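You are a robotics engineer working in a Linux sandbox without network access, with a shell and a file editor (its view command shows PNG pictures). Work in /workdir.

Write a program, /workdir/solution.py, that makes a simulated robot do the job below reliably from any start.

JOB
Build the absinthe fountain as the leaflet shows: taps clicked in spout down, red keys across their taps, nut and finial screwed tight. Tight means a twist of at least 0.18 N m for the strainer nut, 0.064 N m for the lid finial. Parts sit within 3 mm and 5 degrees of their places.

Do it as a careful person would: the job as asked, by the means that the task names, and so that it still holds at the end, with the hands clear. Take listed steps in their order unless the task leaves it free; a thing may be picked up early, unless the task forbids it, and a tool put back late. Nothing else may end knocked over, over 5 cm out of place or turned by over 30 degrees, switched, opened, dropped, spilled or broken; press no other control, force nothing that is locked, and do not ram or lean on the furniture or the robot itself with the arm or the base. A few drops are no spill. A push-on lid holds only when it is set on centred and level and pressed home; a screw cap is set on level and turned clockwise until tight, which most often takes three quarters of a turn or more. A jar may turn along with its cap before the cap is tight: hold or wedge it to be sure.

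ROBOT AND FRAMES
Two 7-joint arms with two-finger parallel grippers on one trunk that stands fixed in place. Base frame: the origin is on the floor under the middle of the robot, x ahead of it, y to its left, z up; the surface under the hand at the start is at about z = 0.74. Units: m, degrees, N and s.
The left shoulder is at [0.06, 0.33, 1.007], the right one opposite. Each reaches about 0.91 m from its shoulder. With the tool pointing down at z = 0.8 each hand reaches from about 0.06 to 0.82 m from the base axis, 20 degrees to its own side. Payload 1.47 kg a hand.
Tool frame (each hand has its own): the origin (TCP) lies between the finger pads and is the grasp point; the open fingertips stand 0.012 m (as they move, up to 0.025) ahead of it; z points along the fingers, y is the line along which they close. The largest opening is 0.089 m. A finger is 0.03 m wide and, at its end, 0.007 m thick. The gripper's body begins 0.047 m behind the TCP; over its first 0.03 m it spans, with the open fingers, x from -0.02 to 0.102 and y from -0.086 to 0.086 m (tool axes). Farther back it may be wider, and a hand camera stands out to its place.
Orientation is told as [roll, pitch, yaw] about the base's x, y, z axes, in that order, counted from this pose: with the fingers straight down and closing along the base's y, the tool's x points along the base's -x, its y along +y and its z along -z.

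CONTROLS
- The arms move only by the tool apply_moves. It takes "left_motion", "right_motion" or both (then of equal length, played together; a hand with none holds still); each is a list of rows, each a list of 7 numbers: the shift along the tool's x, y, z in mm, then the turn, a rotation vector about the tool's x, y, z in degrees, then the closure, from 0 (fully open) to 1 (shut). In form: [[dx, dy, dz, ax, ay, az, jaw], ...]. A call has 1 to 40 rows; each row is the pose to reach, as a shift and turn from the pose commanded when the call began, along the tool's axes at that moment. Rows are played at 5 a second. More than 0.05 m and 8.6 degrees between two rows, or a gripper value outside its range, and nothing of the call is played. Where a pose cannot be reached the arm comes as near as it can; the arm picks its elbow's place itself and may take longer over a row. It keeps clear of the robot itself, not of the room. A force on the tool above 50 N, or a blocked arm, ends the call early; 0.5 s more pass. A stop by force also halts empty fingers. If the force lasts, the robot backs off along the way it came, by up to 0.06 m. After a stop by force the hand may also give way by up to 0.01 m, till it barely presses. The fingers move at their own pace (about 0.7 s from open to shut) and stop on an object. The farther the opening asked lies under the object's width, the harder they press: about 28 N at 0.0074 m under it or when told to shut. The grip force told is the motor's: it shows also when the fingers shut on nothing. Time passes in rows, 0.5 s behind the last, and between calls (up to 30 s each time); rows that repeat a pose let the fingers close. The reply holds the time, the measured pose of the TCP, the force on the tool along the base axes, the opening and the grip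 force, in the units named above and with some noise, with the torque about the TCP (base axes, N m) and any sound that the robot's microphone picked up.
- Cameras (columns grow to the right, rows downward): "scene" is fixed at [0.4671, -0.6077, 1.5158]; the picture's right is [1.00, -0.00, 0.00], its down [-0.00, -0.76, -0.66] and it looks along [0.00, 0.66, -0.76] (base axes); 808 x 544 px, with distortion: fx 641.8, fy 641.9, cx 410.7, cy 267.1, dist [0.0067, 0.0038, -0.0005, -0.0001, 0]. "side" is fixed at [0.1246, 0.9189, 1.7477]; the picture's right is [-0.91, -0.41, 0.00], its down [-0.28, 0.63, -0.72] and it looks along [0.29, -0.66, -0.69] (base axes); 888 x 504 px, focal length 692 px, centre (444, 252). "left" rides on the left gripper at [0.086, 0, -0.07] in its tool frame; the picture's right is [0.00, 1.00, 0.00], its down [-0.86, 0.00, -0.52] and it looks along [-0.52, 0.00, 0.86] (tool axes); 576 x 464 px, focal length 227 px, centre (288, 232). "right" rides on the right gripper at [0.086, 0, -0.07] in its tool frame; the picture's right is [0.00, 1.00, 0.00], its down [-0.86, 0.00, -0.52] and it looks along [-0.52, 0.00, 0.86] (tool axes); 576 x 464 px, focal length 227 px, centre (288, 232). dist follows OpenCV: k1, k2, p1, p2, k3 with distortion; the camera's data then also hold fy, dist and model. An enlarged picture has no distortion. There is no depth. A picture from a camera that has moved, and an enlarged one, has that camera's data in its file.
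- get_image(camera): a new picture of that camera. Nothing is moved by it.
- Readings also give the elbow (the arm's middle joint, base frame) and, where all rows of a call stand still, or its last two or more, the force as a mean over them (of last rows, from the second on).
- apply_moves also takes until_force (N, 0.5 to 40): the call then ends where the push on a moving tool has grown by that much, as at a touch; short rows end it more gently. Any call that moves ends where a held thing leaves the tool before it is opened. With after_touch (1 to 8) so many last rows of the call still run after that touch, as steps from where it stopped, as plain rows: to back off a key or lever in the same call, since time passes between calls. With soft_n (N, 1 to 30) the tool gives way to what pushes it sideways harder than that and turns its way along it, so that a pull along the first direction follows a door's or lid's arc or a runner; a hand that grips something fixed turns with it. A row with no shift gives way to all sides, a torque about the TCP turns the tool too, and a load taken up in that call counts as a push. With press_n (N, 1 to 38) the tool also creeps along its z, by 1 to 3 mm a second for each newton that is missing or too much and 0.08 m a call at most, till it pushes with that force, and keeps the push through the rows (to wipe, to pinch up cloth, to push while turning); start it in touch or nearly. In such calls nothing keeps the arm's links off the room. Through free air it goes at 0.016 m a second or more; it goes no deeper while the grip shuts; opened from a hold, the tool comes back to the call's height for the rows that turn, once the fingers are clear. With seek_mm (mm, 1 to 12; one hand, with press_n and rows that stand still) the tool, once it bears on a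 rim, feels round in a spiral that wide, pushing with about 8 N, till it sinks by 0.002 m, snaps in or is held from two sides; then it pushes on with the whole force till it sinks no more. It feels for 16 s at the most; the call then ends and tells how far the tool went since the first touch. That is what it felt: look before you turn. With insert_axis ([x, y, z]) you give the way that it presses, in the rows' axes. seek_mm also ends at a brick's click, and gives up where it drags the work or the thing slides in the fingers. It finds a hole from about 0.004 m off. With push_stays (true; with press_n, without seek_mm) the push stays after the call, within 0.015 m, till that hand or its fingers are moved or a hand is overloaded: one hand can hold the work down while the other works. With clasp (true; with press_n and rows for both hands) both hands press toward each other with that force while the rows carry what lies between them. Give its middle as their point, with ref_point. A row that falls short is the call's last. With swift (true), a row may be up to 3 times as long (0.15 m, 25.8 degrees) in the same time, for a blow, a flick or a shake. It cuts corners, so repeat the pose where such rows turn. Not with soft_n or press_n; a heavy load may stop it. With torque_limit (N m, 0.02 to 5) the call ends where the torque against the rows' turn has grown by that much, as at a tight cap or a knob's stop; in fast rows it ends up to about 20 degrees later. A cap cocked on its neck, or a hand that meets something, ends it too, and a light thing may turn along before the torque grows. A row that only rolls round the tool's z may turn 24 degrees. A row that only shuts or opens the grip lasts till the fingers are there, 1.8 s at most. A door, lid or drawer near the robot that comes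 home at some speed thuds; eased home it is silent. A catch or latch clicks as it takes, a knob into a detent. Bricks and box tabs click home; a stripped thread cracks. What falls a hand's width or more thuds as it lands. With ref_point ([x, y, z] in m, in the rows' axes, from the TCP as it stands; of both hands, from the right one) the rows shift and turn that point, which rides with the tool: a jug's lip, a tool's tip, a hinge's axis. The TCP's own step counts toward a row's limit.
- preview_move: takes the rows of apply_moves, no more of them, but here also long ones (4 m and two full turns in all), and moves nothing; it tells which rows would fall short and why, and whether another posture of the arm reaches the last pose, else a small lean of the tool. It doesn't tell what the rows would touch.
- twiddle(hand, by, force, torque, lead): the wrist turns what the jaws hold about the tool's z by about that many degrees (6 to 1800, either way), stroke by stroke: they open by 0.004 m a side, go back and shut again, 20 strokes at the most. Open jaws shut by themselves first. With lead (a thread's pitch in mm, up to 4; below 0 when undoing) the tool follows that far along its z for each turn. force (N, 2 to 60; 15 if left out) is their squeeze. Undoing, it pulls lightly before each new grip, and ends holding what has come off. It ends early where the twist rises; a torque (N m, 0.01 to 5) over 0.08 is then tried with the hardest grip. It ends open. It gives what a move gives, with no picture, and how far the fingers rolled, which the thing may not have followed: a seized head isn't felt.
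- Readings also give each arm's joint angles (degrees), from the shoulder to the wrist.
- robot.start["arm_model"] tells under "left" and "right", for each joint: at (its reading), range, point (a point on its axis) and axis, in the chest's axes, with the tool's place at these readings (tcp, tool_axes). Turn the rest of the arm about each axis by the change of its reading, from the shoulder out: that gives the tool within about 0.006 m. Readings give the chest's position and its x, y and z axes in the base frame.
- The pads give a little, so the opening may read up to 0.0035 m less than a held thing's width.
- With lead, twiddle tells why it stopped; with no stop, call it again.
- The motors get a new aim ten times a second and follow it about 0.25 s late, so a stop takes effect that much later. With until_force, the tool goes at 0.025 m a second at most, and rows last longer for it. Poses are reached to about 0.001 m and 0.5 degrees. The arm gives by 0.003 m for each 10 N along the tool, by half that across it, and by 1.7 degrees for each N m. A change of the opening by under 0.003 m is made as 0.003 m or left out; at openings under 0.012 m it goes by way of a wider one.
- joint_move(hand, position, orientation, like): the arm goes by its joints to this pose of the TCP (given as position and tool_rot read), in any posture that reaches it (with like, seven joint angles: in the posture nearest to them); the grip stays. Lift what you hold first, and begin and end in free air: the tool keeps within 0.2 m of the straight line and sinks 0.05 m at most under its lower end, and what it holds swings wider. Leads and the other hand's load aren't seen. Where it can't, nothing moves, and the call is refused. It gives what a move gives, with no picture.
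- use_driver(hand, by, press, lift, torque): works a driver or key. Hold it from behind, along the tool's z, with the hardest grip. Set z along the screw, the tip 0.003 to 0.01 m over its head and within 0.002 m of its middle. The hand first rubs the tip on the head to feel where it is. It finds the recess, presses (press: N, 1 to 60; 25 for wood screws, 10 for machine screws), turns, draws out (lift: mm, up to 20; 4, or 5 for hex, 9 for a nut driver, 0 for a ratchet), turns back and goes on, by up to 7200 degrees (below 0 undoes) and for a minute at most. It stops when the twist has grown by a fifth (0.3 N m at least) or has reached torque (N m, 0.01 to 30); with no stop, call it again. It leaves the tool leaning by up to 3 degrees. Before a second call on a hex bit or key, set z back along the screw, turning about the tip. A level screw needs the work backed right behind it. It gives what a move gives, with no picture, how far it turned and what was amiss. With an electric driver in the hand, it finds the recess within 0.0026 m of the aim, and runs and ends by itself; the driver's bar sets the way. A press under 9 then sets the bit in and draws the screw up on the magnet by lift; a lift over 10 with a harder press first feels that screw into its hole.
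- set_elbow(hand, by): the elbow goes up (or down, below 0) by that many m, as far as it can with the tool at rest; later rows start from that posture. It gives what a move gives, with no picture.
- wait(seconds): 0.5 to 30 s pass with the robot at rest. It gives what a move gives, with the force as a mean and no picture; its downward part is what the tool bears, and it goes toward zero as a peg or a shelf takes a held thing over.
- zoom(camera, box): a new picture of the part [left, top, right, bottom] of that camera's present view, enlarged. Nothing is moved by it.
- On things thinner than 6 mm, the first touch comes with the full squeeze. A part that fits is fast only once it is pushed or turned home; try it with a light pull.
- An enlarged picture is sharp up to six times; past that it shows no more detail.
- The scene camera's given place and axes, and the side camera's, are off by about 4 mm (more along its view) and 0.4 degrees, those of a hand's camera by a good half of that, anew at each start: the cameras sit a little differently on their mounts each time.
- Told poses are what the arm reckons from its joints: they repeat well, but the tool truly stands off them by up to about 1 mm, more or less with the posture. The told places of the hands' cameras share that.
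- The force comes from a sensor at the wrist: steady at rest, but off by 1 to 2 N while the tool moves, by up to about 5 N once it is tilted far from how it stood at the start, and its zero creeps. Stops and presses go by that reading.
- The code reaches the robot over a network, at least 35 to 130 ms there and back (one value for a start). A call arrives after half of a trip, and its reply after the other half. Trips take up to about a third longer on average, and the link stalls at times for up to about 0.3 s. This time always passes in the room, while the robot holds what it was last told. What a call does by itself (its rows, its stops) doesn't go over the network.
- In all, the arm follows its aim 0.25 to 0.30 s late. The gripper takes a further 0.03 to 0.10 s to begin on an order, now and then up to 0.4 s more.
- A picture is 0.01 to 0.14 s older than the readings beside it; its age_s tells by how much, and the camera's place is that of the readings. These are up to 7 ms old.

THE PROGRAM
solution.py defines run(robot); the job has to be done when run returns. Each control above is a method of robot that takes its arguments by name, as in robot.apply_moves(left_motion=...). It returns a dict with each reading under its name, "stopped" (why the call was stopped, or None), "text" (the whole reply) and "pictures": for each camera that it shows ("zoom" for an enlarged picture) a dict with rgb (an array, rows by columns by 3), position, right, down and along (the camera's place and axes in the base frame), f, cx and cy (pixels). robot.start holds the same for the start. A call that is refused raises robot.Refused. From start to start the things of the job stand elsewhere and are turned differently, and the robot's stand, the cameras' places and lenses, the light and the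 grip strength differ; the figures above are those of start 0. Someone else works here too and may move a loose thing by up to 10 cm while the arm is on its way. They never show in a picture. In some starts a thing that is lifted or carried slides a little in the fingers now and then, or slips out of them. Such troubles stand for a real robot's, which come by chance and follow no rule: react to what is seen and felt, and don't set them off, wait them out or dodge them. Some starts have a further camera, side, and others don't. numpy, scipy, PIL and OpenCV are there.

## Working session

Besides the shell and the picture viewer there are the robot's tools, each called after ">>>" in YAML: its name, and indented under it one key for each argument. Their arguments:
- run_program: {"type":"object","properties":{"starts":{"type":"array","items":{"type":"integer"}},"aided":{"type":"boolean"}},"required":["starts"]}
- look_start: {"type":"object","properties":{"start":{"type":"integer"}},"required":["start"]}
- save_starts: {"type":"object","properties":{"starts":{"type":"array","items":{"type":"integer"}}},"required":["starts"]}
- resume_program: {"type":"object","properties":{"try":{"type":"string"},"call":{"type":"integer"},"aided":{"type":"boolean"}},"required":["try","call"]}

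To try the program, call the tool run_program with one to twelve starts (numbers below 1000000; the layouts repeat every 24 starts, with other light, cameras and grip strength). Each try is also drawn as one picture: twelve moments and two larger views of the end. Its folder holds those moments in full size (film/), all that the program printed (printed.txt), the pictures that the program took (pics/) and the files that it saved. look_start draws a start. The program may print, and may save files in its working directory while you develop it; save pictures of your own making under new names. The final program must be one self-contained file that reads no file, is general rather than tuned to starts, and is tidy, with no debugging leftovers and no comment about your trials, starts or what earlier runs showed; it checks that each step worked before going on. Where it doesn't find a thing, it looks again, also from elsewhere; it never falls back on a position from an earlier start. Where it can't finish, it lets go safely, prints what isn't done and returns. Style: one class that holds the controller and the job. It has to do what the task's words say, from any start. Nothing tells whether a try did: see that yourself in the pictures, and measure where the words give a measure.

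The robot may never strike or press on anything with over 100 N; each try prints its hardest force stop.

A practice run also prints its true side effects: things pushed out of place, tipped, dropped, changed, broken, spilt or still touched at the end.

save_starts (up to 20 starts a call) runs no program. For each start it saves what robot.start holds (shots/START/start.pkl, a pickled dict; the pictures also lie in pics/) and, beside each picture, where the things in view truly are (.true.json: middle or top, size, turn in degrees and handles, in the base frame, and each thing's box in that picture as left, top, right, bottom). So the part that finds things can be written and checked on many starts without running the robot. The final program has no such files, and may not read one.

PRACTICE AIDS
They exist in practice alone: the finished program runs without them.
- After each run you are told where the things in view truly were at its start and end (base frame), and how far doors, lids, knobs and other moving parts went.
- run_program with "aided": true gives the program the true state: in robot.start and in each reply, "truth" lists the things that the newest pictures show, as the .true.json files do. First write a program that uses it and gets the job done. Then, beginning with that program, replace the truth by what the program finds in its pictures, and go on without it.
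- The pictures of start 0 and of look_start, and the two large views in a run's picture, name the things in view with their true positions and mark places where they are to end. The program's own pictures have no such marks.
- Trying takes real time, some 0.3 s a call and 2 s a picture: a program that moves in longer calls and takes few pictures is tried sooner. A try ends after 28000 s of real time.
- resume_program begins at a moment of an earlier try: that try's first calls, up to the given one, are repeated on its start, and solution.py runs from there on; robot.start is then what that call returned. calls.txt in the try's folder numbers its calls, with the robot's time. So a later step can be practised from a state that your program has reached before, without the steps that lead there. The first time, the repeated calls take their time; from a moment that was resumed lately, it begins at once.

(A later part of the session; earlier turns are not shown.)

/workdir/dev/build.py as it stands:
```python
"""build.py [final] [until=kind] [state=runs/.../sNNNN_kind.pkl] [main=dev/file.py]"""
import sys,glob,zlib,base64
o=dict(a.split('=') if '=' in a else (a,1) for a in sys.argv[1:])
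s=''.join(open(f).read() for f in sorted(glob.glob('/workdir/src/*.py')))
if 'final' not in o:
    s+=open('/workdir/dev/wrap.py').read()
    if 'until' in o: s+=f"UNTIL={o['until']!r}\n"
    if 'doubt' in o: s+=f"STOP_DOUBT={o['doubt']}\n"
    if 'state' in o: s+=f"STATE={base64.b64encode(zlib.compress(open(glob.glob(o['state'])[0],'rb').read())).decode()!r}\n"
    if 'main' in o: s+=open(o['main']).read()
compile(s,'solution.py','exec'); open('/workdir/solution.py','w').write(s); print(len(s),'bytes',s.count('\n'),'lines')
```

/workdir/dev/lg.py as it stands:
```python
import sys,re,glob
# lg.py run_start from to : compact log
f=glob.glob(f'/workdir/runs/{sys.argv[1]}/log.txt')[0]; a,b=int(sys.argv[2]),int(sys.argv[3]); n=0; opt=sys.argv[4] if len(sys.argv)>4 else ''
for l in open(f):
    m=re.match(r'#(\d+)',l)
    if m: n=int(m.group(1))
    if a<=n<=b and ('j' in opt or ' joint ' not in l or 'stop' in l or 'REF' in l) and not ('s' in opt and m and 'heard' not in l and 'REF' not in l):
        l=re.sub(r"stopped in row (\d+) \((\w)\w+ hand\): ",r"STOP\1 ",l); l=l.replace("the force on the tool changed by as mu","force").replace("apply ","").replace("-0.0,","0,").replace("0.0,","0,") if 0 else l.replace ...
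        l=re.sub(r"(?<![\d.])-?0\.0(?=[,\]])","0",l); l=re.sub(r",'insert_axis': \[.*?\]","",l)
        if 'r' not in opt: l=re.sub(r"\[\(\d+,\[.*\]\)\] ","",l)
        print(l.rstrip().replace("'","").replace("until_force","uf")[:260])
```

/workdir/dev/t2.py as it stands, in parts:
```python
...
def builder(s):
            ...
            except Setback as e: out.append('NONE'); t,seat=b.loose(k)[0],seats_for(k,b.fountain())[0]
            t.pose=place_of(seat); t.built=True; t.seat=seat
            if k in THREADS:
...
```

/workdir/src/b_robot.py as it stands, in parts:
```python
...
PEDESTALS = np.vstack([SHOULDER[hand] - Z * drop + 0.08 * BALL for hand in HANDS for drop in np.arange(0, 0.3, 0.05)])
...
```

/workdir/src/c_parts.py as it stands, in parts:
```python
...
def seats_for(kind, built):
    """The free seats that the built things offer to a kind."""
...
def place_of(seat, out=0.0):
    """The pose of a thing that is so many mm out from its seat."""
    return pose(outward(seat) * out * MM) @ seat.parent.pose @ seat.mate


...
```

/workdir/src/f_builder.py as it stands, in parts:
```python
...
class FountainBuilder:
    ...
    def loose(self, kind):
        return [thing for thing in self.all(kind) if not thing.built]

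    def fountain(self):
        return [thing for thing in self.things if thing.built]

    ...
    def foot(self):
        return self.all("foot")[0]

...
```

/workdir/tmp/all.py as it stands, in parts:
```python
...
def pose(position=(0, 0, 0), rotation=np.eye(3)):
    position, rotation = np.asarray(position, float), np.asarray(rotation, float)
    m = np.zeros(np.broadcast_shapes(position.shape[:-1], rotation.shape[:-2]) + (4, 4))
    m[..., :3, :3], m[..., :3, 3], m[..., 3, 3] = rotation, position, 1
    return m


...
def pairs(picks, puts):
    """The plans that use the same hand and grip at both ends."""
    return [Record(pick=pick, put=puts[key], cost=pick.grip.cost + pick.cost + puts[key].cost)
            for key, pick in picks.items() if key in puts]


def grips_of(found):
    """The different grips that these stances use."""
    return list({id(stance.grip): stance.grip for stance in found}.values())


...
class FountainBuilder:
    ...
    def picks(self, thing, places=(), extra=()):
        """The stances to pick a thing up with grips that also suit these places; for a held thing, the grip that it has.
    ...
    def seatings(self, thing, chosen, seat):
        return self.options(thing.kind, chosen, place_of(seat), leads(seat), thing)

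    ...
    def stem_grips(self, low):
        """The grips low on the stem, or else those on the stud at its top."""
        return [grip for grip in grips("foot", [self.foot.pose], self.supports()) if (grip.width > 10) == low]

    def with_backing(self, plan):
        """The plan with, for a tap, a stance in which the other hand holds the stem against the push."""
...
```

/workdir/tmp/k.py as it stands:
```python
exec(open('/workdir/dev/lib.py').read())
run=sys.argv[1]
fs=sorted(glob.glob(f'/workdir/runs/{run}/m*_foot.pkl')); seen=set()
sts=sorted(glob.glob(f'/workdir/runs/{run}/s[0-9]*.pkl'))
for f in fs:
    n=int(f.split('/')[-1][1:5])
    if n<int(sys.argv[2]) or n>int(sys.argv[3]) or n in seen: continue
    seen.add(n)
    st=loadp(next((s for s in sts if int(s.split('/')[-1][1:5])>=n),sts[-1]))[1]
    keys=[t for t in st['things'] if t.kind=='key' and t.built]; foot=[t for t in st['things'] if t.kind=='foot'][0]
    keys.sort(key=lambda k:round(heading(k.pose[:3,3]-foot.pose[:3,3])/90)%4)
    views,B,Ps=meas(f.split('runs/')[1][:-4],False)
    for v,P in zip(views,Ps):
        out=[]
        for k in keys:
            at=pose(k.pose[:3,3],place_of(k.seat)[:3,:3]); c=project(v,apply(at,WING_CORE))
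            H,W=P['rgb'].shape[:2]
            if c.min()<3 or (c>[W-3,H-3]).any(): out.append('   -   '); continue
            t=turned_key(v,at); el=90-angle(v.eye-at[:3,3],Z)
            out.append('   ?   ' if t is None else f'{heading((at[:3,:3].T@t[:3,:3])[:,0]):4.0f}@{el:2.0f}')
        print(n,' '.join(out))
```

```bash
cd /workdir/dev; (timeout 500 python3 t2.py 0 2 4 6 > ../tmp/a.txt 2>&1 &) ; sleep 1; timeout 500 python3 t2.py 1 3 5 7 > ../tmp/b.txt 2>&1; sleep 20; cat ../tmp/a.txt ../tmp/b.txt | cut -c1-700
```

```text
0 [0.62 0.04] sleeve: l32/50/50=2.8 hub: r54/10/10=3.2 tap: r6/15/15=5.4(b0) l6/15/15=7.4(b0) r6/35/35=5.3(b0) [tap r6/20/20=8.4 up1 [ 0.75 -0.22]] [tap r6/10/10=8.3 up1 [ 0.75 -0.22]] [tap r6/5/5=8.2 up1 [ 0.75 -0.22]] [tap r6/5/5=8.2 up1 [ 0.75 -0.24]] [tap r6/10/10=8.2 up1 [ 0.75 -0.22]] [tap r6/15/15=8.2 up1 [ 0.75 -0.22]] NONE key: r22/40/40=4.3 l23/30/30=3.0 l23/0/0=3.0 r23/0/0=2.5 seal: r42/10/10=4.1 bowl: l6/10/10=2.2 nut: RELAY r22/12/20=6.2 NONE turn l10 40..-80 lid: l22/10/10=3.1 finial: r23/20/80=4.6 turn l10 70..-50 press60 180s
2 [ 0.67 -0.06] sleeve: l32/50/50=3.3 hub: r54/10/10=2.9 tap: l6/15/15=6.4(b0) l6/40/40=6.9(b0) [tap l6/0/0=6.2 up1 [0.59 0.14]] [tap l6/0/0=5.7 up1 [0.58 0.15]] [tap l6/0/0=5.7 up1 [0.58 0.15]] [tap l6/0/0=7.2 up1 [0.59 0.16]] [tap l6/0/0=5.6 up1 [0.59 0.14]] [tap l6/0/0=5.6 up1 [0.59 0.14]] NONE [tap l6/0/0=6.3 up1 [0.59 0.14]] [tap l6/0/0=5.7 up1 [0.58 0.15]] [tap l6/0/0=5.7 up1 [0.58 0.15]] [tap l6/0/0=7.2 up1 [0.59 0.16]] [tap l6/0/0=6.1 up1 [0.59 0.16]] [tap l6/0/0=5.6 up1 [0.59 0.14]] NONE key: r22/30/30=4.0 r23/0/0=3.2 r23/20/20=2.9 r23/10/10=2.6 seal: r42/10/10=4.4 bowl: l6/20/20=2.5 nut: RELAY l22/2/30=6.9 NONE turn r10 50..-70 lid: l22/30/30=4.0 finial: [finial r23/0/0=9.6 up-0 [0
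1 [ 0.62 -0.06] sleeve: r32/50/50=2.9 hub: r54/0/0=2.4 tap: l6/15/15=5.8(b0) l6/35/35=5.9(b0) [tap l6/5/5=6.3 up1 [0.47 0.26]] [tap l6/0/0=6.4 up1 [0.48 0.28]] [tap l6/0/0=5.5 up1 [0.47 0.26]] [tap l6/0/0=6.0 up1 [0.48 0.26]] [tap l6/0/0=6.3 up1 [0.48 0.28]] [tap l6/0/0=5.6 up1 [0.47 0.26]] NONE [tap l6/5/5=6.2 up1 [0.47 0.26]] [tap l6/5/5=5.7 up1 [0.47 0.26]] [tap l6/0/0=5.6 up1 [0.47 0.26]] [tap l6/0/0=6.8 up1 [0.48 0.28]] [tap l6/0/0=6.0 up1 [0.48 0.26]] [tap l6/0/0=5.7 up1 [0.46 0.27]] NONE key: r6/20/20=4.1 r23/10/10=2.6 r23/10/10=2.5 r23/0/0=2.4 seal: r42/0/0=3.4 bowl: l6/20/20=2.2 nut: [nut r26/48/40=6.8 up1 [ 0.54 -0.26]] r26/10/10=2.2 turn r10 40..-80 lid: l22/20/20=3.7 finial: r23/
```

```bash
cd /workdir/dev; pkill -f t2.py; cat > ../tmp/k5.py <<'EOF'
import sys; sys.path.insert(0,'/workdir/dev')
import t2, lib
from t2 import *
P0=lib.PEDESTALS.copy(); ua=lib.upper_arm
for ped,up in ((0,0),(1,0),(0,1)):
    lib.PEDESTALS=P0 if ped else P0[:0]; lib.upper_arm=ua if up else (lambda h,q:P0[:0])
    b=builder(1); b.foot.pose=pose(b.foot.pose[:3,3]); b.foot.built=True
    for k in ('sleeve','hub'):
        t=b.loose(k)[0]; t.seat=seats_for(k,b.fountain())[0]; t.pose=place_of(t.seat); t.built=t.done=True
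    t=b.loose('tap')[0]; ch=grips_of(b.picks(t).values())
    print(ped,up,len(ch),[len(b.seatings(t,ch,s)) for s in seats_for('tap',b.fountain())],flush=True)
EOF
timeout 300 python3 ../tmp/k5.py; cat t9.py | head -20
```

```text
0 0 40 [12, 43, 64, 38]
1 0 40 [12, 43, 64, 38]
0 1 40 [12, 43, 64, 38]
from t2 import *
for s in map(int,sys.argv[1:]):
    b=builder(s); p=b.foot.pose[:3,3].copy(); p[0]=p[0]-0.036*(p[0]>0.69); out=[]
    for yaw in (0,8):
        b=builder(s); b.foot.pose=pose(p,rot(2,yaw)); b.foot.built=True
        for k in LEAFLET:
            if k=='lid': break
            while b.loose(k):
                t,seat=b.loose(k)[0],seats_for(k,b.fountain())[0]; t.pose=place_of(seat); t.built=t.done=True; t.seat=seat
        def app(st): 
            out.append(f"{st.hand} lean {lean(st.tool)} cost {st.cost:.1f} at {heading(st.tool[:3,3]-p):.0f} tip {np.round(apply(st.grip.tool,(0,0,fingertip(20)*MM))/MM)}"); raise Setback()
        b.approach=app
        try: b.square_hub()
        except Setback as e: out.append(str(e))
    print(s,p.round(2),*out,flush=True)
```

```bash
cd /workdir/dev; cat >> ../tmp/k5.py <<'EOF'
    picks=b.picks(t)
    for s in seats_for('tap',b.fountain()):
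        ps=sorted(pairs(picks,b.seatings(t,ch,s)),key=lambda p:p.cost)
        for p in ps: p.thing,p.seat=t,s
        print('   ',len(ps),[bool(b.with_backing(p)) for p in ps[:4]], len(b.stem_grips(False)))
EOF
timeout 400 python3 ../tmp/k5.py
```

```text
0 0 40 [12, 43, 64, 38]
    12 [True, True, True, False] 19
    42 [True, True, True, True] 19
    63 [True, True, True, True] 19
    38 [True, True, True, True] 19
1 0 40 [12, 43, 64, 38]
    12 [True, True, True, False] 19
    42 [True, True, True, True] 19
    63 [True, True, True, True] 19
    38 [True, True, True, True] 19
0 1 40 [12, 43, 64, 38]
    12 [True, True, True, False] 19
    42 [True, True, True, True] 19
    63 [True, True, True, True] 19
    38 [True, True, True, True] 19
```

```bash
cd /workdir/dev; sed -i 's/t.pose=place_of(seat); t.built=True; t.seat=seat/t.pose=place_of(seat); t.built=t.done=True; t.seat=seat/' t2.py; (timeout 400 python3 t2.py 0 > ../tmp/a.txt 2>&1 &) ; sleep 1; timeout 400 python3 t2.py 1 | cut -c1-900; sleep 15; cat ../tmp/a.txt | cut -c1-900
```

```text
1 [ 0.62 -0.06] sleeve: r32/50/50=2.9 hub: r54/0/0=2.4 tap: r6/15/15=6.7(b80) l6/0/0=5.3(b60) r6/0/0=5.1(b50) l6/15/15=5.3(b20) key: r6/20/20=4.1 r23/10/10=2.6 r23/10/10=2.5 r23/0/0=2.4 seal: r42/0/0=3.4 bowl: l6/20/20=2.2 nut: [nut r26/48/40=6.8 up1 [ 0.54 -0.26]] r26/10/10=2.2 turn r10 40..-80 lid: l22/20/20=3.7 finial: r23/20/80=5.3 turn r10 40..-80 press60 163s
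0 [0.62 0.04] sleeve: l32/50/50=2.8 hub: r54/10/10=3.2 tap: l6/15/15=6.9(b80) r6/15/15=5.4(b0) l6/0/0=5.7(b60) r6/15/15=5.3(b20) key: r22/40/40=4.3 l23/30/30=3.0 l23/0/0=3.0 r23/0/0=2.5 seal: r42/10/10=4.1 bowl: l6/10/10=2.2 nut: RELAY r22/22/20=6.4 NONE turn l10 40..-80 lid: l22/10/10=3.1 finial: r23/20/80=4.6 turn l10 70..-50 press60 150s
```

```bash
cd /workdir; python3 dev/build.py doubt=3
```

```text
119635 bytes 2331 lines
```

>>> run_program:
  starts: [9,10,11,12]

```text
start 9: the program ran to its end; ended at 3031 s after 1611 calls; force stops 0; side effects: none; picture: runs/056_start9/film.png
truly, at the start (base frame, m): stem sleeve middle [0.58, -0.167, 0.79], turned 121.0 degrees; tap hub middle [0.501, -0.089, 0.755], turned 137.0 degrees; tap key middle [0.424, -0.299, 0.756], turned 140.0 degrees; tap key middle [0.486, -0.251, 0.756], turned -84.0 degrees; tap key middle [0.544, -0.228, 0.756], turned 158.0 degrees; tap key middle [0.567, -0.106, 0.756], turned 113.0 degrees; bowl seal middle [0.67, -0.166, 0.744], turned -24.0 degrees; fountain bowl middle [0.677, 0.171, 0.782], turned -98.0 degrees; fountain lid middle [0.543, 0.24, 0.765], turned 90.0 degrees; drip tap middle [0.417, 0.189, 0.761], turned -83.0 degrees; drip tap middle [0.423, 0.137, 0.761], turned -83.0 degrees; drip tap middle [0.429, 0.085, 0.761], turned -83.0 degrees; drip tap middle [0.435, 0.034, 0.761], turned -83.0 degrees; strainer nut middle [0.745, -0.107, 0.752], turned 82.0 degrees; lid finial middle [0.735, -0.301, 0.751], turned -111.0 degrees; key holder middle [0.42, -0.145, 0.748], turned -90.0 degrees
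truly, at the end (base frame, m): stem sleeve middle [0.619, -0.01, 0.83], turned 141.0 degrees; tap hub middle [0.618, -0.01, 0.895], turned -1.0 degrees; tap key middle [0.689, -0.011, 0.906], turned -90.0 degrees; tap key middle [0.547, -0.009, 0.906], turned -91.0 degrees; tap key middle [0.618, -0.081, 0.906], turned -1.0 degrees; tap key middle [0.619, 0.061, 0.906], turned -1.0 degrees; bowl seal middle [0.619, -0.009, 0.914], turned -72.0 degrees; fountain bowl middle [0.618, -0.009, 0.961], turned -34.0 degrees; fountain lid middle [0.619, -0.011, 1.022], turned 55.0 degrees; drip tap middle [0.559, -0.009, 0.889], turned -91.0 degrees; drip tap middle [0.677, -0.011, 0.889], turned 89.0 degrees; drip tap middle [0.619, 0.049, 0.889], turned 179.0 degrees; drip tap middle [0.617, -0.069, 0.889], turned -1.0 degrees; strainer nut middle [0.618, -0.01, 0.957], turned -83.0 degrees; lid finial middle [0.619, -0.011, 1.053], turned 166.0 degrees; carrying post middle [0.42, 0.435, 0.825], turned 90.0 degrees
232 s: the sleeve sits: 0.6 mm, 0.4 degrees
358 s: the hub sits: 0.6 mm, 0.2 degrees
514 s: the tap sits: 0.3 mm, 0.3 degrees
651 s: the tap sits: 0.5 mm, 0.6 degrees
788 s: the tap sits: 0.3 mm, 0.6 degrees
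913 s: the tap sits: 0.7 mm, 0.7 degrees
972 s: the hub doesn't turn freely
1158 s: the hub is in the middle of its play
1253 s: the key sits: 0.8 mm, 0.4 degrees
1330 s: the key sits: 0.7 mm, 0.3 degrees
1411 s: the key sits: 0.8 mm, 0.9 degrees
1492 s: the key sits: 0.4 mm, 0.9 degrees
1558 s: the seal sits: 1.2 mm, 0.7 degrees
1686 s: the bowl stops 4 mm short of its seat
1776 s: the bowl stops 4 mm short of its seat
1870 s: the bowl stops 4 mm short of its seat
2101 s: the bowl sits: 0.8 mm, 0.2 degrees
2443 s: the nut is tight at 0.34 N m
2456 s: the nut sits: 0.4 mm, 0.8 degrees
2572 s: the lid sits: 0.5 mm, 0.3 degrees
2865 s: the finial is tight at 0.11 N m
2882 s: the finial sits: 0.2 mm, 0.1 degrees
2952 s: the key sits: 0.7 mm, 1.5 degrees
2974 s: the key sits: 0.8 mm, 0.3 degrees
2997 s: the key sits: 0.3 mm, 1.0 degrees
3020 s: the key sits: 1.0 mm, 0.5 degrees
3031 s: the fountain is built
calls 1611 real 4234 cpu 838

start 10: the program ran to its end; ended at 2479 s after 1220 calls; force stops 0; side effects: none; picture: runs/056_start10/film.png
truly, at the start (base frame, m): stem sleeve middle [0.665, -0.233, 0.79], turned 178.0 degrees; tap hub middle [0.537, -0.153, 0.755], turned 162.0 degrees; tap key middle [0.618, -0.143, 0.756], turned 90.0 degrees; tap key middle [0.364, -0.214, 0.756], turned 67.0 degrees; tap key middle [0.625, -0.243, 0.756], turned -90.0 degrees; tap key middle [0.376, -0.149, 0.756], turned 12.0 degrees; bowl seal middle [0.531, -0.239, 0.744], turned -26.0 degrees; fountain bowl middle [0.733, 0.17, 0.782], turned 5.0 degrees; fountain lid middle [0.568, 0.182, 0.765], turned 53.0 degrees; drip tap middle [0.426, 0.16, 0.761], turned -89.0 degrees; drip tap middle [0.427, 0.108, 0.761], turned -89.0 degrees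; drip tap middle [0.427, 0.056, 0.761], turned -89.0 degrees; drip tap middle [0.428, 0.004, 0.761], turned -89.0 degrees; strainer nut middle [0.508, -0.063, 0.752], turned -93.0 degrees; lid finial middle [0.517, 0.054, 0.751], turned 69.0 degrees; long baffle middle [0.635, -0.486, 0.774], turned -180.0 degrees
truly, at the end (base frame, m): stem sleeve middle [0.618, -0.009, 0.83], turned -163.0 degrees; tap hub middle [0.618, -0.008, 0.895], turned -3.0 degrees; tap key middle [0.689, -0.012, 0.906], turned 87.0 degrees; tap key middle [0.622, 0.063, 0.906], turned -4.0 degrees; tap key middle [0.615, -0.079, 0.906], turned -3.0 degrees; tap key middle [0.547, -0.004, 0.906], turned 87.0 degrees; bowl seal middle [0.619, -0.009, 0.914], turned -36.0 degrees; fountain bowl middle [0.618, -0.009, 0.961], turned -39.0 degrees; fountain lid middle [0.617, -0.009, 1.022], turned 45.0 degrees; drip tap middle [0.559, -0.005, 0.889], turned -93.0 degrees; drip tap middle [0.615, -0.068, 0.889], turned -3.0 degrees; drip tap middle [0.621, 0.051, 0.889], turned 177.0 degrees; drip tap middle [0.678, -0.012, 0.889], turned 87.0 degrees; strainer nut middle [0.618, -0.009, 0.957], turned -57.0 degrees; lid finial middle [0.617, -0.009, 1.053], turned 137.0 degrees; carrying post middle [0.42, 0.435, 0.825], turned 90.0 degrees
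236 s: the sleeve sits: 0.8 mm, 0.2 degrees
366 s: the hub sits: 0.7 mm, 0.3 degrees
528 s: the tap sits: 0.8 mm, 0.7 degrees
680 s: the tap sits: 1.0 mm, 0.5 degrees
817 s: the tap sits: 0.7 mm, 0.6 degrees
959 s: the tap sits: 0.8 mm, 1.3 degrees
1054 s: the hub is in the middle of its play
1162 s: the key sits: 0.2 mm, 0.7 degrees
1242 s: the key sits: 1.3 mm, 0.6 degrees
1330 s: the key sits: 0.3 mm, 1.0 degrees
1412 s: the key sits: 0.8 mm, 0.3 degrees
1494 s: the seal sits: 1.2 mm, 0.4 degrees
1582 s: the bowl sits: 0.5 mm, 0.2 degrees
1944 s: the nut is tight at 0.29 N m
1958 s: the nut sits: 0.4 mm, 0.8 degrees
2080 s: the lid sits: 0.9 mm, 0.3 degrees
2303 s: the finial is tight at 0.26 N m
2321 s: the finial sits: 0.3 mm, 0.2 degrees
2392 s: the key sits: 0.6 mm, 0.2 degrees
2417 s: the key sits: 0.6 mm, 0.2 degrees
2441 s: the key sits: 0.3 mm, 0.0 degrees
2467 s: the key sits: 0.3 mm, 0.7 degrees
2478 s: the fountain is built
calls 1220 real 3533 cpu 723

start 11: the program ran to its end; ended at 2834 s after 1552 calls; force stops 0; side effects: none; picture: runs/056_start11/film.png
truly, at the start (base frame, m): stem sleeve middle [0.724, -0.057, 0.79], turned 130.0 degrees; tap hub middle [0.605, 0.018, 0.755], turned -93.0 degrees; tap key middle [0.586, -0.134, 0.756], turned -35.0 degrees; tap key middle [0.856, 0.015, 0.756], turned -76.0 degrees; tap key middle [0.638, -0.051, 0.756], turned -58.0 degrees; tap key middle [0.589, -0.091, 0.756], turned -122.0 degrees; bowl seal middle [0.59, -0.207, 0.744], turned -68.0 degrees; fountain bowl middle [0.815, 0.344, 0.782], turned 33.0 degrees; fountain lid middle [0.671, 0.283, 0.765], turned 94.0 degrees; drip tap middle [0.517, 0.28, 0.761], turned -87.0 degrees; drip tap middle [0.52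, 0.228, 0.761], turned -87.0 degrees; drip tap middle [0.523, 0.176, 0.761], turned -87.0 degrees; drip tap middle [0.526, 0.124, 0.761], turned -87.0 degrees; strainer nut middle [0.795, -0.148, 0.752], turned 115.0 degrees; lid finial middle [0.685, -0.141, 0.751], turned -2.0 degrees; tap holder middle [0.527, 0.202, 0.748], turned -87.0 degrees
truly, at the end (base frame, m): stem sleeve middle [0.685, 0.087, 0.83], turned 142.0 degrees; tap hub middle [0.685, 0.087, 0.895], turned -92.0 degrees; tap key middle [0.683, 0.015, 0.906], turned -2.0 degrees; tap key middle [0.614, 0.089, 0.906], turned -94.0 degrees; tap key middle [0.687, 0.158, 0.906], turned 176.0 degrees; tap key middle [0.756, 0.084, 0.906], turned -94.0 degrees; bowl seal middle [0.686, 0.086, 0.914], turned -55.0 degrees; fountain bowl middle [0.685, 0.086, 0.961], turned 25.0 degrees; fountain lid middle [0.686, 0.084, 1.022], turned 70.0 degrees; drip tap middle [0.687, 0.146, 0.889], turned 178.0 degrees; drip tap middle [0.626, 0.089, 0.889], turned -92.0 degrees; drip tap middle [0.683, 0.027, 0.889], turned -2.0 degrees; drip tap middle [0.745, 0.085, 0.889], turned 88.0 degrees; strainer nut middle [0.685, 0.087, 0.957], turned -179.0 degrees; lid finial middle [0.686, 0.084, 1.054], turned -85.0 degrees; carrying post middle [0.52, 0.535, 0.825], turned 90.0 degrees
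376 s: the sleeve sits: 0.5 mm, 0.1 degrees
469 s: the hub sits: 2.5 mm, 0.2 degrees
603 s: the tap sits: 0.8 mm, 0.4 degrees
729 s: the tap sits: 0.7 mm, 0.1 degrees
844 s: the tap sits: 1.0 mm, 0.3 degrees
972 s: the tap sits: 0.5 mm, 0.4 degrees
1063 s: the hub is in the middle of its play
1151 s: the key sits: 0.7 mm, 0.3 degrees
1215 s: the key sits: 0.7 mm, 0.6 degrees
1285 s: the key sits: 0.9 mm, 0.3 degrees
1360 s: the key sits: 0.4 mm, 0.7 degrees
1436 s: the seal sits: 0.3 mm, 0.5 degrees
1529 s: the bowl sits: 1.0 mm, 0.5 degrees
1573 s: the right hand closed to 31 mm instead of 25.6
2041 s: the nut is tight at 0.27 N m
2063 s: the nut sits: 1.2 mm, 0.2 degrees
2183 s: the lid sits: 1.7 mm, 0.2 degrees
2231 s: no way for the left arm
2604 s: the finial is tight at 0.20 N m
2630 s: the finial sits: 1.1 mm, 0.4 degrees
2704 s: the key is off its seat: 1.0 mm, 18.0 degrees
2752 s: the key sits: 0.6 mm, 2.2 degrees
2778 s: the key sits: 0.8 mm, 0.3 degrees
2799 s: the key sits: 0.2 mm, 2.8 degrees
2822 s: the key sits: 0.3 mm, 2.6 degrees
2834 s: the fountain is built
calls 1552 real 3813 cpu 830

start 12: the program ran to its end; ended at 3712 s after 1779 calls; force stops 0; side effects: none; picture: runs/056_start12/film.png
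truly, at the start (base frame, m): stem sleeve middle [0.766, -0.164, 0.79], turned -176.0 degrees; tap hub middle [0.626, -0.105, 0.755], turned -164.0 degrees; tap key middle [0.825, 0.04, 0.756], turned 179.0 degrees; tap key middle [0.85, -0.218, 0.756], turned -57.0 degrees; tap key middle [0.487, -0.273, 0.756], turned -137.0 degrees; tap key middle [0.567, 0.059, 0.756], turned -1.0 degrees; bowl seal middle [0.564, -0.192, 0.744], turned 11.0 degrees; fountain bowl middle [0.738, 0.22, 0.782], turned 151.0 degrees; fountain lid middle [0.596, 0.283, 0.765], turned 93.0 degrees; drip tap middle [0.479, 0.232, 0.761], turned -95.0 degrees; drip tap middle [0.474, 0.181, 0.761], turned -95.0 degrees; drip tap middle [0.47, 0.129, 0.761], turned -95.0 degrees; drip tap middle [0.465, 0.077, 0.761], turned -95.0 degrees; strainer nut middle [0.631, -0.244, 0.752], turned 93.0 degrees; lid finial middle [0.767, 0.088, 0.751], turned 113.0 degrees; tap holder middle [0.478, 0.154, 0.748], turned -95.0 degrees
truly, at the end (base frame, m): stem sleeve middle [0.671, 0.042, 0.83], turned -160.0 degrees; tap hub middle [0.671, 0.042, 0.895], turned -89.0 degrees; tap key middle [0.673, -0.029, 0.906], turned -179.0 degrees; tap key middle [0.743, 0.043, 0.906], turned -102.0 degrees; tap key middle [0.6, 0.04, 0.906], turned 93.0 degrees; tap key middle [0.671, 0.113, 0.906], turned 1.0 degrees; bowl seal middle [0.672, 0.043, 0.914], turned 34.0 degrees; fountain bowl middle [0.671, 0.043, 0.961], turned 132.0 degrees; fountain lid middle [0.673, 0.044, 1.022], turned 86.0 degrees; drip tap middle [0.67, 0.101, 0.889], turned -179.0 degrees; drip tap middle [0.672, -0.017, 0.889], turned 1.0 degrees; drip tap middle [0.612, 0.041, 0.889], turned -89.0 degrees; drip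 tap middle [0.731, 0.043, 0.889], turned 91.0 degrees; strainer nut middle [0.671, 0.042, 0.957], turned 96.0 degrees; lid finial middle [0.673, 0.044, 1.053], turned -160.0 degrees; carrying post middle [0.47, 0.485, 0.825], turned 90.0 degrees
279 s: the sleeve sits: 1.2 mm, 0.4 degrees
403 s: the hub sits: 2.2 mm, 0.2 degrees
562 s: the tap sits: 0.9 mm, 0.9 degrees
694 s: the tap sits: 0.7 mm, 0.5 degrees
817 s: the tap sits: 1.1 mm, 0.2 degrees
963 s: the tap sits: 0.9 mm, 0.5 degrees
1052 s: the hub is in the middle of its play
1156 s: the key sits: 1.3 mm, 0.1 degrees
1222 s: the key sits: 0.7 mm, 0.2 degrees
1295 s: the key sits: 0.4 mm, 0.5 degrees
1377 s: the key sits: 1.2 mm, 0.2 degrees
1453 s: the seal sits: 0.5 mm, 0.4 degrees
1520 s: the bowl isn't seen in the hand as it should be
1567 s: the bowl sits: 0.9 mm, 0.2 degrees
2052 s: the nut is tight at 0.31 N m
2067 s: the nut sits: 0.8 mm, 0.8 degrees
2184 s: the lid sits: 2.1 mm, 0.2 degrees
2550 s: the finial is tight at 0.15 N m
2568 s: the finial sits: 0.3 mm, 0.7 degrees
2644 s: the key is off its seat: 0.6 mm, 12.6 degrees
2692 s: the key sits: 0.7 mm, 0.3 degrees
2718 s: the key is off its seat: 1.8 mm, 8.2 degrees
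2766 s: the key is off its seat: 2.2 mm, 3.4 degrees
2814 s: the key sits: 2.0 mm, 1.1 degrees
2835 s: the key is off its seat: 0.1 mm, 12.8 degrees
2845 s: no hand can get at the key
2970 s: the key sits: 0.4 mm, 1.4 degrees
2992 s: the key is off its seat: 0.3 mm, 12.2 degrees
3002 s: no hand can get at the key
3135 s: the key is off its seat: 0.1 mm, 13.0 degrees
3147 s: no hand can get at the key
3272 s: the key is off its seat: 0.7 mm, 13.3 degrees
3281 s: no hand can get at the key
3408 s: the key is off its seat: 0.1 mm, 13.0 degrees
3420 s: no hand can get at the key
3554 s: the key is off its seat: 0.5 mm, 12.5 degrees
3567 s: no hand can get at the key
3698 s: the key is off its seat: 0.6 mm, 12.4 degrees
3712 s: no hand can get at the key
calls 1779 real 4985 cpu 1433
```

```bash
cd /workdir; for s in 11 12; do grep "^== step\|heard\|tight\|SETB" runs/056_start$s/log.txt | sed -n '/step seal/,$p' | cut -c1-60 | head -22 | awk '{printf "%s %s %s; ", $3,$6,$2}'; echo; python3 tmp/k.py 056_start$s 800 1480; done
```

```text
seal 830 step; bowl 871 step; nut 920 step; 1573s right #938; nut 940 step; nut 978 step; nut 1058 step; 2041s is #1164; lid 1187 step; finial 1229 step; 2231s way #1250; finial 1250 step; finial 1305 step; finial 1346 step; 2604s is #1436; key 1461 step; key 1503 step; key 1518 step; key 1532 step; 
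871    -       -       -       -   
871    -       -      -1@30    -   
920    ?       ?       ?      -0@86
920    ?      -0@51    1@54    ?   
978    ?       ?       1@71   -0@67
978    ?       ?      -9@18    2@27
1076    -       ?       -       ?   
1076    ?       ?       -      -1@53
1076    -       ?       ?       -   
1176    -       -       ?       -   
1176    ?       -       -       -   
1176    -       ?       ?       -   
1187    ?       1@60   -0@77    ?   
1187    2@19    ?      -0@21   -1@32
1229    0@82    ?       ?       ?   
1229    ?       8@39    -       -   
1346    ?       1@61    0@78    ?   
1346   32@21    ?       0@19    1@28
1365    ?       ?       -       -   
1365    -       -       -       ?   
1365    ?       -       -       ?   
1451    ?       ?       ?       -   
1451    -       -       -       ?   
1451    ?       -       -       -   
1461    ?      -2@19   19@33   -1@20
1461   -2@47    ?      18@43   -1@61
seal 741 step; bowl 785 step; 1520s bowl #817; bowl 817 step; nut 846 step; nut 884 step; nut 959 step; 2052s is #1054; lid 1072 step; finial 1110 step; finial 1205 step; 2550s is #1295; key 1317 step; key 1358 step; key 1423 step; 2845s hand #1439; key 1439 step; key 1473 step; key 1486 step; 3002s hand #1502; key 1502 step; key 1537 step; 
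846  -13@80    5@78    ?       ?   
846    ?       ?       2@60   14@67
846    ?       3@33    3@49   14@33
884    ?       ?       2@63   14@47
884  -13@36    ?       ?      13@42
971    -       ?       -       ?   
971    ?       -       -       -   
1063    -       -       ?       -   
1063    ?       -       -       -   
1072    ?       ?       1@84    ?   
1072  -12@17    ?       ?      14@26
1110  -13@82    ?       ?       ?   
1110    ?       ?       -       -   
1219    ?       ?       ?       ?   
1219    -       -       -       -   
1307    ?       ?       ?       ?   
1307    ?       -       -       -   
1317    ?       5@61    1@77    ?   
1317  -13@18    ?       ?      13@27
1473    ?       ?       3@40    ?   
1473  -13@17    ?       5@23    0@26
```

```bash
cd /workdir; python3 tmp/k.py 056_start12 560 850; python3 dev/lg.py 056_start12 765 846 | cut -c1-175 | grep -v "^#.*joint\|w=88" | tail -48
```

```text
572 
572 
785    -       -       -       -   
785    -       4@29    -       -   
846  -13@80    5@78    ?       ?   
846    ?       ?       2@60   14@67
846    ?       3@33    3@49   14@33
   m0773_66_seal q=0.64/93 d=[0,0.5,-1.7] r=[0,0,0] q=0.66/427 d=[1.7,-0.1,0.8] r=[0.1,0,-0.6]
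#774 1434.3  l p=[676.7,40.5,966.2] r=[0,9.9,167.3] F=[0.6,-1.3,-1.4] M=[0.17,0.06,0.03] w=39.7
#775 1438.2 {uf: 6} l p=[676.7,40.6,937.5] r=[0,9.8,167.3] F=[-0.5,-0.8,2.7] M=[0.22,0.18,0.03] w=39.7
#776 1439.9  l p=[677.1,40.7,933.8] r=[0,9.9,167.3] F=[0.9,-1.3,-1.3] M=[0.17,0.1,0.03] w=56.1
#777 1442.2  l p=[666.4,43.0,993.7] r=[0,9.9,167.3] F=[0.7,-1.2,-1.3] M=[0.17,0.08,0.02] w=56.1
   m0785_67_foot q=0.53/1813 d=[0.1,-0.2,-0.8] r=[0,0,0] q=0.77/174 d=[0,-0.2,-1.3] r=[-0.5,-0.1,0.5]
   inspect seal [ 0.2 -0.  -0.5] [ 0.4 -0.   0.5]
== #785 1453s the seal sits: 0.5 mm, 0.4 degrees
== step bowl at call 785 clock 1452.9 real 1569 cpu 350
== take bowl at [0.739 0.221 0.738] w=5.5 left lean 20 cost 1.2 -> left lean 20 cost 0.9
#791 1473.1  l p=[360.0,480.1,1119.9] r=[0.2,9.9,-160.1] F=[0.8,-1.5,-1.4] M=[0.23,0.1,0.04] w=49.9
   m0795_68_bowl q=0.80/285 d=[-0.4,-1.1,-0.8] r=[0,0,0]
#796 1478.8  l p=[711.7,266.4,874.3] r=[0,20.1,-174.1] F=[0.6,-1.0,-1.1] M=[0.15,0.03,0.05] w=49.9
#797 1480.0  l p=[711.8,266.7,874.2] r=[0,20.1,-174.1] F=[0.5,-1.1,-1.2] M=[0.16,0.01,0.06] w=20.1
#798 1482.7 {uf: 6} l p=[728.1,268.5,829.9] r=[0,20.0,-174.1] F=[0.6,-1.1,-1.0] M=[0.17,0.04,0.07] w=20.1
#799 1484.2 {uf: 6} l p=[730.6,268.2,823.0] r=[0,20.1,-174.1] F=[0.6,-1.3,-1.2] M=[0.19,0.03,0.07] w=20.1
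#800 1485.5  l p=[729.8,268.7,822.7] r=[-0.2,20.0,-174.2] F=[-0.1,-0.7,-1.1] M=[0.31,0.1,0.06] w=6.5
#801 1487.7  l p=[730.2,269.2,867.3] r=[-0.2,20.0,-174.2] F=[0.5,-1.3,-3.8] M=[0.31,0.04,0.06] w=6.5
#804 1492.8 {uf: 4} l p=[678.9,91.0,1023.3] r=[0,20.1,166.8] F=[0.8,-1.0,-3.7] M=[0.22,0.03,0.04] w=6.5
   m0816_69_bowl q=0.35/103 d=[0,0.4,-2.2] r=[0,0,-0.2] q=0.59/978 d=[0.4,1.1,0.4] r=[-0.4,0.3,0.9]
   m0816_70_bowl q=0.35/87 d=[0.7,0.1,-5.2] r=[0,0,0.1] q=0.66/983 d=[1.0,1.5,13.3] r=[-0.9,-0.2,0.2]
#817 1519.8  l p=[679.3,91.1,1046.4] r=[0,20.1,166.8] F=[0.4,-1.2,-3.8] M=[0.26,-0.02,0.05] w=6.5
== #817 1520s SETBACK the bowl isnt seen in the hand as it should be
== step bowl at call 817 clock 1519.8 real 1635 cpu 365
== take bowl at [0.671 0.042 0.962] w=5.5 held -> left lean 20 cost 0.9
#821 1526.8 {uf: 4} l p=[678.9,90.9,1023.6] r=[0,20.1,166.8] F=[0.4,-1.1,-3.4] M=[0.25,-0.02,0.05] w=6.5
   m0832_71_bowl q=0.36/97 d=[-1.1,-0.4,-2.3] r=[0,0,0] q=0.65/1179 d=[0.9,1.1,0] r=[-0.7,0.3,0.3]
#833 1547.5  l p=[676.2,89.5,1019.3] r=[-0.8,20.2,166.0] F=[0.4,-1.2,-3.3] M=[0.27,0,0.05] w=6.5
#834 1550.8 {uf: 6} l p=[677.0,89.5,1001.0] r=[-0.7,20.3,166.0] F=[1.0,-1.3,-2.6] M=[0.21,-0.03,0.07] w=6.5 STOP12 forcec
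#835 1552.1  l p=[677.1,89.5,1001.0] r=[-0.7,20.3,166.0] F=[0.5,-1.1,-1.2] M=[0.13,0.01,0.05] w=20.1
#836 1554.4  l p=[656.2,93.7,1057.1] r=[-0.7,20.3,166.0] F=[0.5,-1.2,-1.4] M=[0.15,0.01,0.05] w=20.1
   m0846_72_foot q=0.42/5963 d=[1.1,0.2,2.8] r=[0,0,0.1] q=0.69/955 d=[0.1,-0.2,-0.7] r=[0,-0.1,14.6]
   inspect bowl [-0.6 -0.2 -0.6] [-0.  -0.2 -0.7]
== #846 1567s the bowl sits: 0.9 mm, 0.2 degrees
== step nut at call 846 clock 1567.4 real 1704 cpu 388
```

```bash
cd /workdir; grep -h REFUSED runs/056*/log.txt | cut -c1-260 | sed 's/joint_move REFUSED//; s/; nothing moved//'; python3 dev/lg.py 056_start9 $(grep -m1 "turn freely" runs/056_start9/log.txt | sed 's/== #\([0-9]*\).*/\1/' | awk '{print $1-24, $1}') | cut -c1-130 | tail -22
```

```text
#1404  it found no way there right [ 0.626 -0.003  1.138] [ 12.  31.  16.  55.  15.  83. -15.] | [[-28.2, -35.2, 0.4, 125.9, 1.8, 79.2, -8.2], [0.2, 50.1, 4.0, 69.0, -3.4, 61.1, -132.8]]
#1406  it found no way there right [0.673 0.094 1.162] [ 46.  38. -16.  47.  -2.  64.  45.] | [[-28.2, -35.2, 0.4, 125.9, 1.8, 79.2, -8.1], [31.3, 19.8, -31.6, 43.0, -19.8, 42.1, -36.8]]
#516 947.6  l p=[626.9,102.7,897.4] r=[-0.1,-44.8,-94.4] F=[1.6,3.6,3.4] M=[-0.01,0.21,-0.17] w=19.9
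#517 948.8  l p=[629.0,102.8,897.1] r=[-0.1,-44.8,-95.4] F=[1.9,3.6,3.8] M=[0.07,0.21,-0.19] w=19.9
#518 950.0  l p=[631.0,101.9,897.3] r=[-0.1,-44.8,-96.4] F=[1.9,3.2,3.8] M=[0.07,0.23,-0.19] w=19.9
#519 951.2  l p=[632.6,101.8,897.2] r=[-0.1,-44.8,-97.6] F=[2.2,3.5,3.4] M=[0.03,0.21,-0.17] w=19.9
#520 952.5  l p=[634.7,101.6,897.5] r=[-0.2,-44.8,-98.4] F=[0.6,3.2,3.7] M=[0.01,0.21,-0.16] w=19.9
#521 953.7  l p=[632.6,102.2,897.2] r=[-0.1,-44.8,-97.3] F=[2.1,3.4,3.6] M=[0.05,0.2,-0.17] w=19.9
#522 954.9  l p=[630.5,102.0,897.1] r=[-0.2,-44.8,-96.3] F=[2.1,3.3,3.3] M=[0.04,0.2,-0.17] w=19.9
#523 956.1  l p=[628.7,102.2,897.4] r=[-0.2,-44.8,-95.3] F=[2.2,3.3,3.3] M=[0.03,0.22,-0.19] w=19.9
#524 957.3  l p=[627.2,102.5,896.9] r=[-0.2,-44.8,-94.3] F=[2.0,3.6,3.1] M=[-0.02,0.2,-0.17] w=19.9
#525 958.5  l p=[624.6,102.5,896.9] r=[-0.2,-44.8,-93.6] F=[2.1,3.4,3.4] M=[0.03,0.22,-0.2] w=19.9
#526 959.8  l p=[622.6,102.5,896.7] r=[-0.2,-44.8,-92.6] F=[1.8,3.5,3.7] M=[0.06,0.19,-0.17] w=19.9
#527 961.0  l p=[620.8,102.8,896.7] r=[-0.1,-44.8,-91.6] F=[2.0,3.6,3.7] M=[0.05,0.22,-0.2] w=19.9
#528 962.2  l p=[619.3,103.1,897.3] r=[-0.2,-44.8,-90.6] F=[2.0,3.5,3.8] M=[0.07,0.23,-0.2] w=19.9
#529 963.4  l p=[616.6,103.0,897.1] r=[-0.2,-44.8,-89.3] F=[1.7,3.6,3.5] M=[0.04,0.21,-0.18] w=19.9
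#530 964.6  l p=[614.7,103.1,897.1] r=[-0.2,-44.8,-88.3] F=[1.7,3.8,3.6] M=[0.04,0.19,-0.17] w=19.9
#531 965.8  l p=[612.6,103.1,897.5] r=[-0.1,-44.8,-87.3] F=[2.3,3.8,3.5] M=[-0.01,0.25,-0.24] w=19.9
#532 967.0  l p=[610.7,102.5,897.0] r=[-0.2,-44.8,-86.3] F=[2.2,3.7,3.5] M=[0.05,0.24,-0.22] w=19.9
#533 968.2  l p=[608.4,102.6,897.0] r=[-0.1,-44.8,-85.3] F=[1.6,3.7,3.7] M=[0.04,0.2,-0.18] w=19.9
#534 969.4  l p=[607.0,102.5,896.9] r=[-0.1,-44.8,-84.6] F=[1.9,3.3,3.7] M=[0.09,0.24,-0.22] w=19.9
#535 970.6  l p=[604.5,102.4,897.0] r=[-0.1,-44.8,-83.6] F=[2.0,3.1,3.8] M=[0.12,0.26,-0.23] w=19.9
#536 971.9  l p=[602.8,102.6,897.3] r=[-0.1,-44.8,-82.6] F=[2.5,3.7,3.5] M=[0,0.28,-0.27] w=19.9
== #536 972s SETBACK the hub doesnt turn freely
```

```bash
cd /workdir; grep -B12 -m1 "SETBACK no way" runs/056_start11/log.txt | cut -c1-170; grep -A6 -m1 "SETBACK no way" runs/056_start11/log.txt | cut -c1-170; grep -n "^def swung" -A6 src/a_geometry.py;  grep -n "^def about" -A5 src/a_geometry.py; ls runs/056_start12/s1*
```

```text
#1241 2216.8 apply [(2,[-0.0,0.0,0.0,0.0,0.0,-0.0,0.6])]  r p=[681.3,-146.5,821.7] r=[0.0,-0.1,65.6] F=[-0.3,-0.4,0.2] M=[0.04,-0.05,0.02] w=36.7  
#1242 2219.3 apply [(10,[-0.0,0.0,47.0,-0.0,-0.0,-0.0,0.6])] {'until_force': 6} r p=[681.4,-146.0,774.5] r=[0.0,-0.1,65.6] F=[-0.3,-0.4,0.3] M=[0.03,-0.04,0.02] w=36.7  
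#1243 2220.7 apply [(4,[-0.0,0.0,8.0,-0.0,0.0,-0.0,0.6])] {'until_force': 6} r p=[681.2,-146.1,766.4] r=[0.0,-0.1,65.6] F=[-0.2,-0.3,0.3] M=[0.02,-0.02,0.02] w=36.7  
#1244 2221.8 apply [(2,[-0.0,0.0,0.0,-0.0,-0.0,-0.0,1.0])]  r p=[681.2,-146.1,766.5] r=[0.0,-0.1,65.6] F=[-0.3,-0.3,0.3] M=[0.02,-0.04,0.02] w=22.8  
#1245 2224.0 apply [(8,[-0.0,0.0,-45.0,-0.0,-0.0,-0.0,1.0])]  r p=[681.6,-146.4,811.5] r=[0.0,-0.1,65.6] F=[-0.5,-0.3,-0.4] M=[0.02,-0.07,0.02] w=22.8  
#1246 2226.4 joint   r p=[655.0,-142.0,828.6] r=[-0.2,-0.1,135.2] F=[-0.3,-0.2,-0.4] M=[0.0,-0.05,0.01] w=22.8  
#1247 2228.4 joint   r p=[625.4,-134.9,844.4] r=[-0.1,0.0,-154.6] F=[-0.3,-0.3,-0.3] M=[0.02,-0.05,0.01] w=22.8  
#1248 2230.3 joint   r p=[615.4,-106.0,799.0] r=[0.0,0.2,-89.8] F=[-0.3,-0.4,-0.3] M=[0.03,-0.04,0.02] w=22.8  
   route left spread 0 None 4s
   route left spread 12 None 4s
   route left spread 25 None 4s
   route left spread 40 None 4s
== #1250 2231s SETBACK no way for the left arm
== #1250 2231s SETBACK no way for the left arm
== step finial at call 1250 clock 2231.4 real 2671 cpu 609
#1251 2250.3 joint   l p=[359.8,480.1,1119.7] r=[-0.2,10.0,-160.1] F=[-1.6,1.1,-1.6] M=[-0.16,-0.29,-0.02] w=36.0  
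== take finial at [ 0.615 -0.095  0.785] w=23 held -> right lean 0 cost 1.4 STOPOVER
#1252 2262.2 joint   r p=[611.2,-108.4,843.6] r=[-0.1,0.2,-142.7] F=[-0.4,-0.4,-0.4] M=[0.04,-0.06,0.02] w=22.8  
#1253 2264.9 joint   r p=[616.8,-113.9,798.7] r=[0.1,0.0,120.2] F=[-0.4,-0.4,-0.1] M=[0.03,-0.06,0.02] w=22.8  
#1256 2269.1 joint   l p=[549.4,299.4,1042.7] r=[3.2,27.0,-166.8] F=[-1.7,1.3,-1.5] M=[-0.18,-0.34,-0.07] w=36.0  
82:def swung(tool, centre, start, end, step):
83-    """Poses of a tool as it swings about the vertical through the centre, from one angle to another."""
84-    return list(about(centre, np.linspace(start, end, int(abs(end - start) / step) + 2)[1:]) @ tool)
85-
86-
87-def between(a, b, step, swing):
88-    """Poses along the straight way from a to b, at most step (m) and swing (degrees) apart."""
77:def about(point, degrees):
78-    """A turn about the vertical through a point."""
79-    return pose(point) @ turn(2, degrees) @ pose(-point)
80-
81-
82-def swung(tool, centre, start, end, step):
runs/056_start12/s1072_lid.pkl
runs/056_start12/s1110_finial.pkl
runs/056_start12/s1205_finial.pkl
runs/056_start12/s1317_key.pkl
runs/056_start12/s1358_key.pkl
runs/056_start12/s1423_key.pkl
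runs/056_start12/s1439_key.pkl
runs/056_start12/s1473_key.pkl
runs/056_start12/s1486_key.pkl
runs/056_start12/s1502_key.pkl
runs/056_start12/s1537_key.pkl
runs/056_start12/s1556_key.pkl
runs/056_start12/s1589_key.pkl
runs/056_start12/s1608_key.pkl
runs/056_start12/s1644_key.pkl
runs/056_start12/s1664_key.pkl
runs/056_start12/s1699_key.pkl
runs/056_start12/s1721_key.pkl
runs/056_start12/s1758_key.pkl
runs/056_start12/s1779_key.pkl
```

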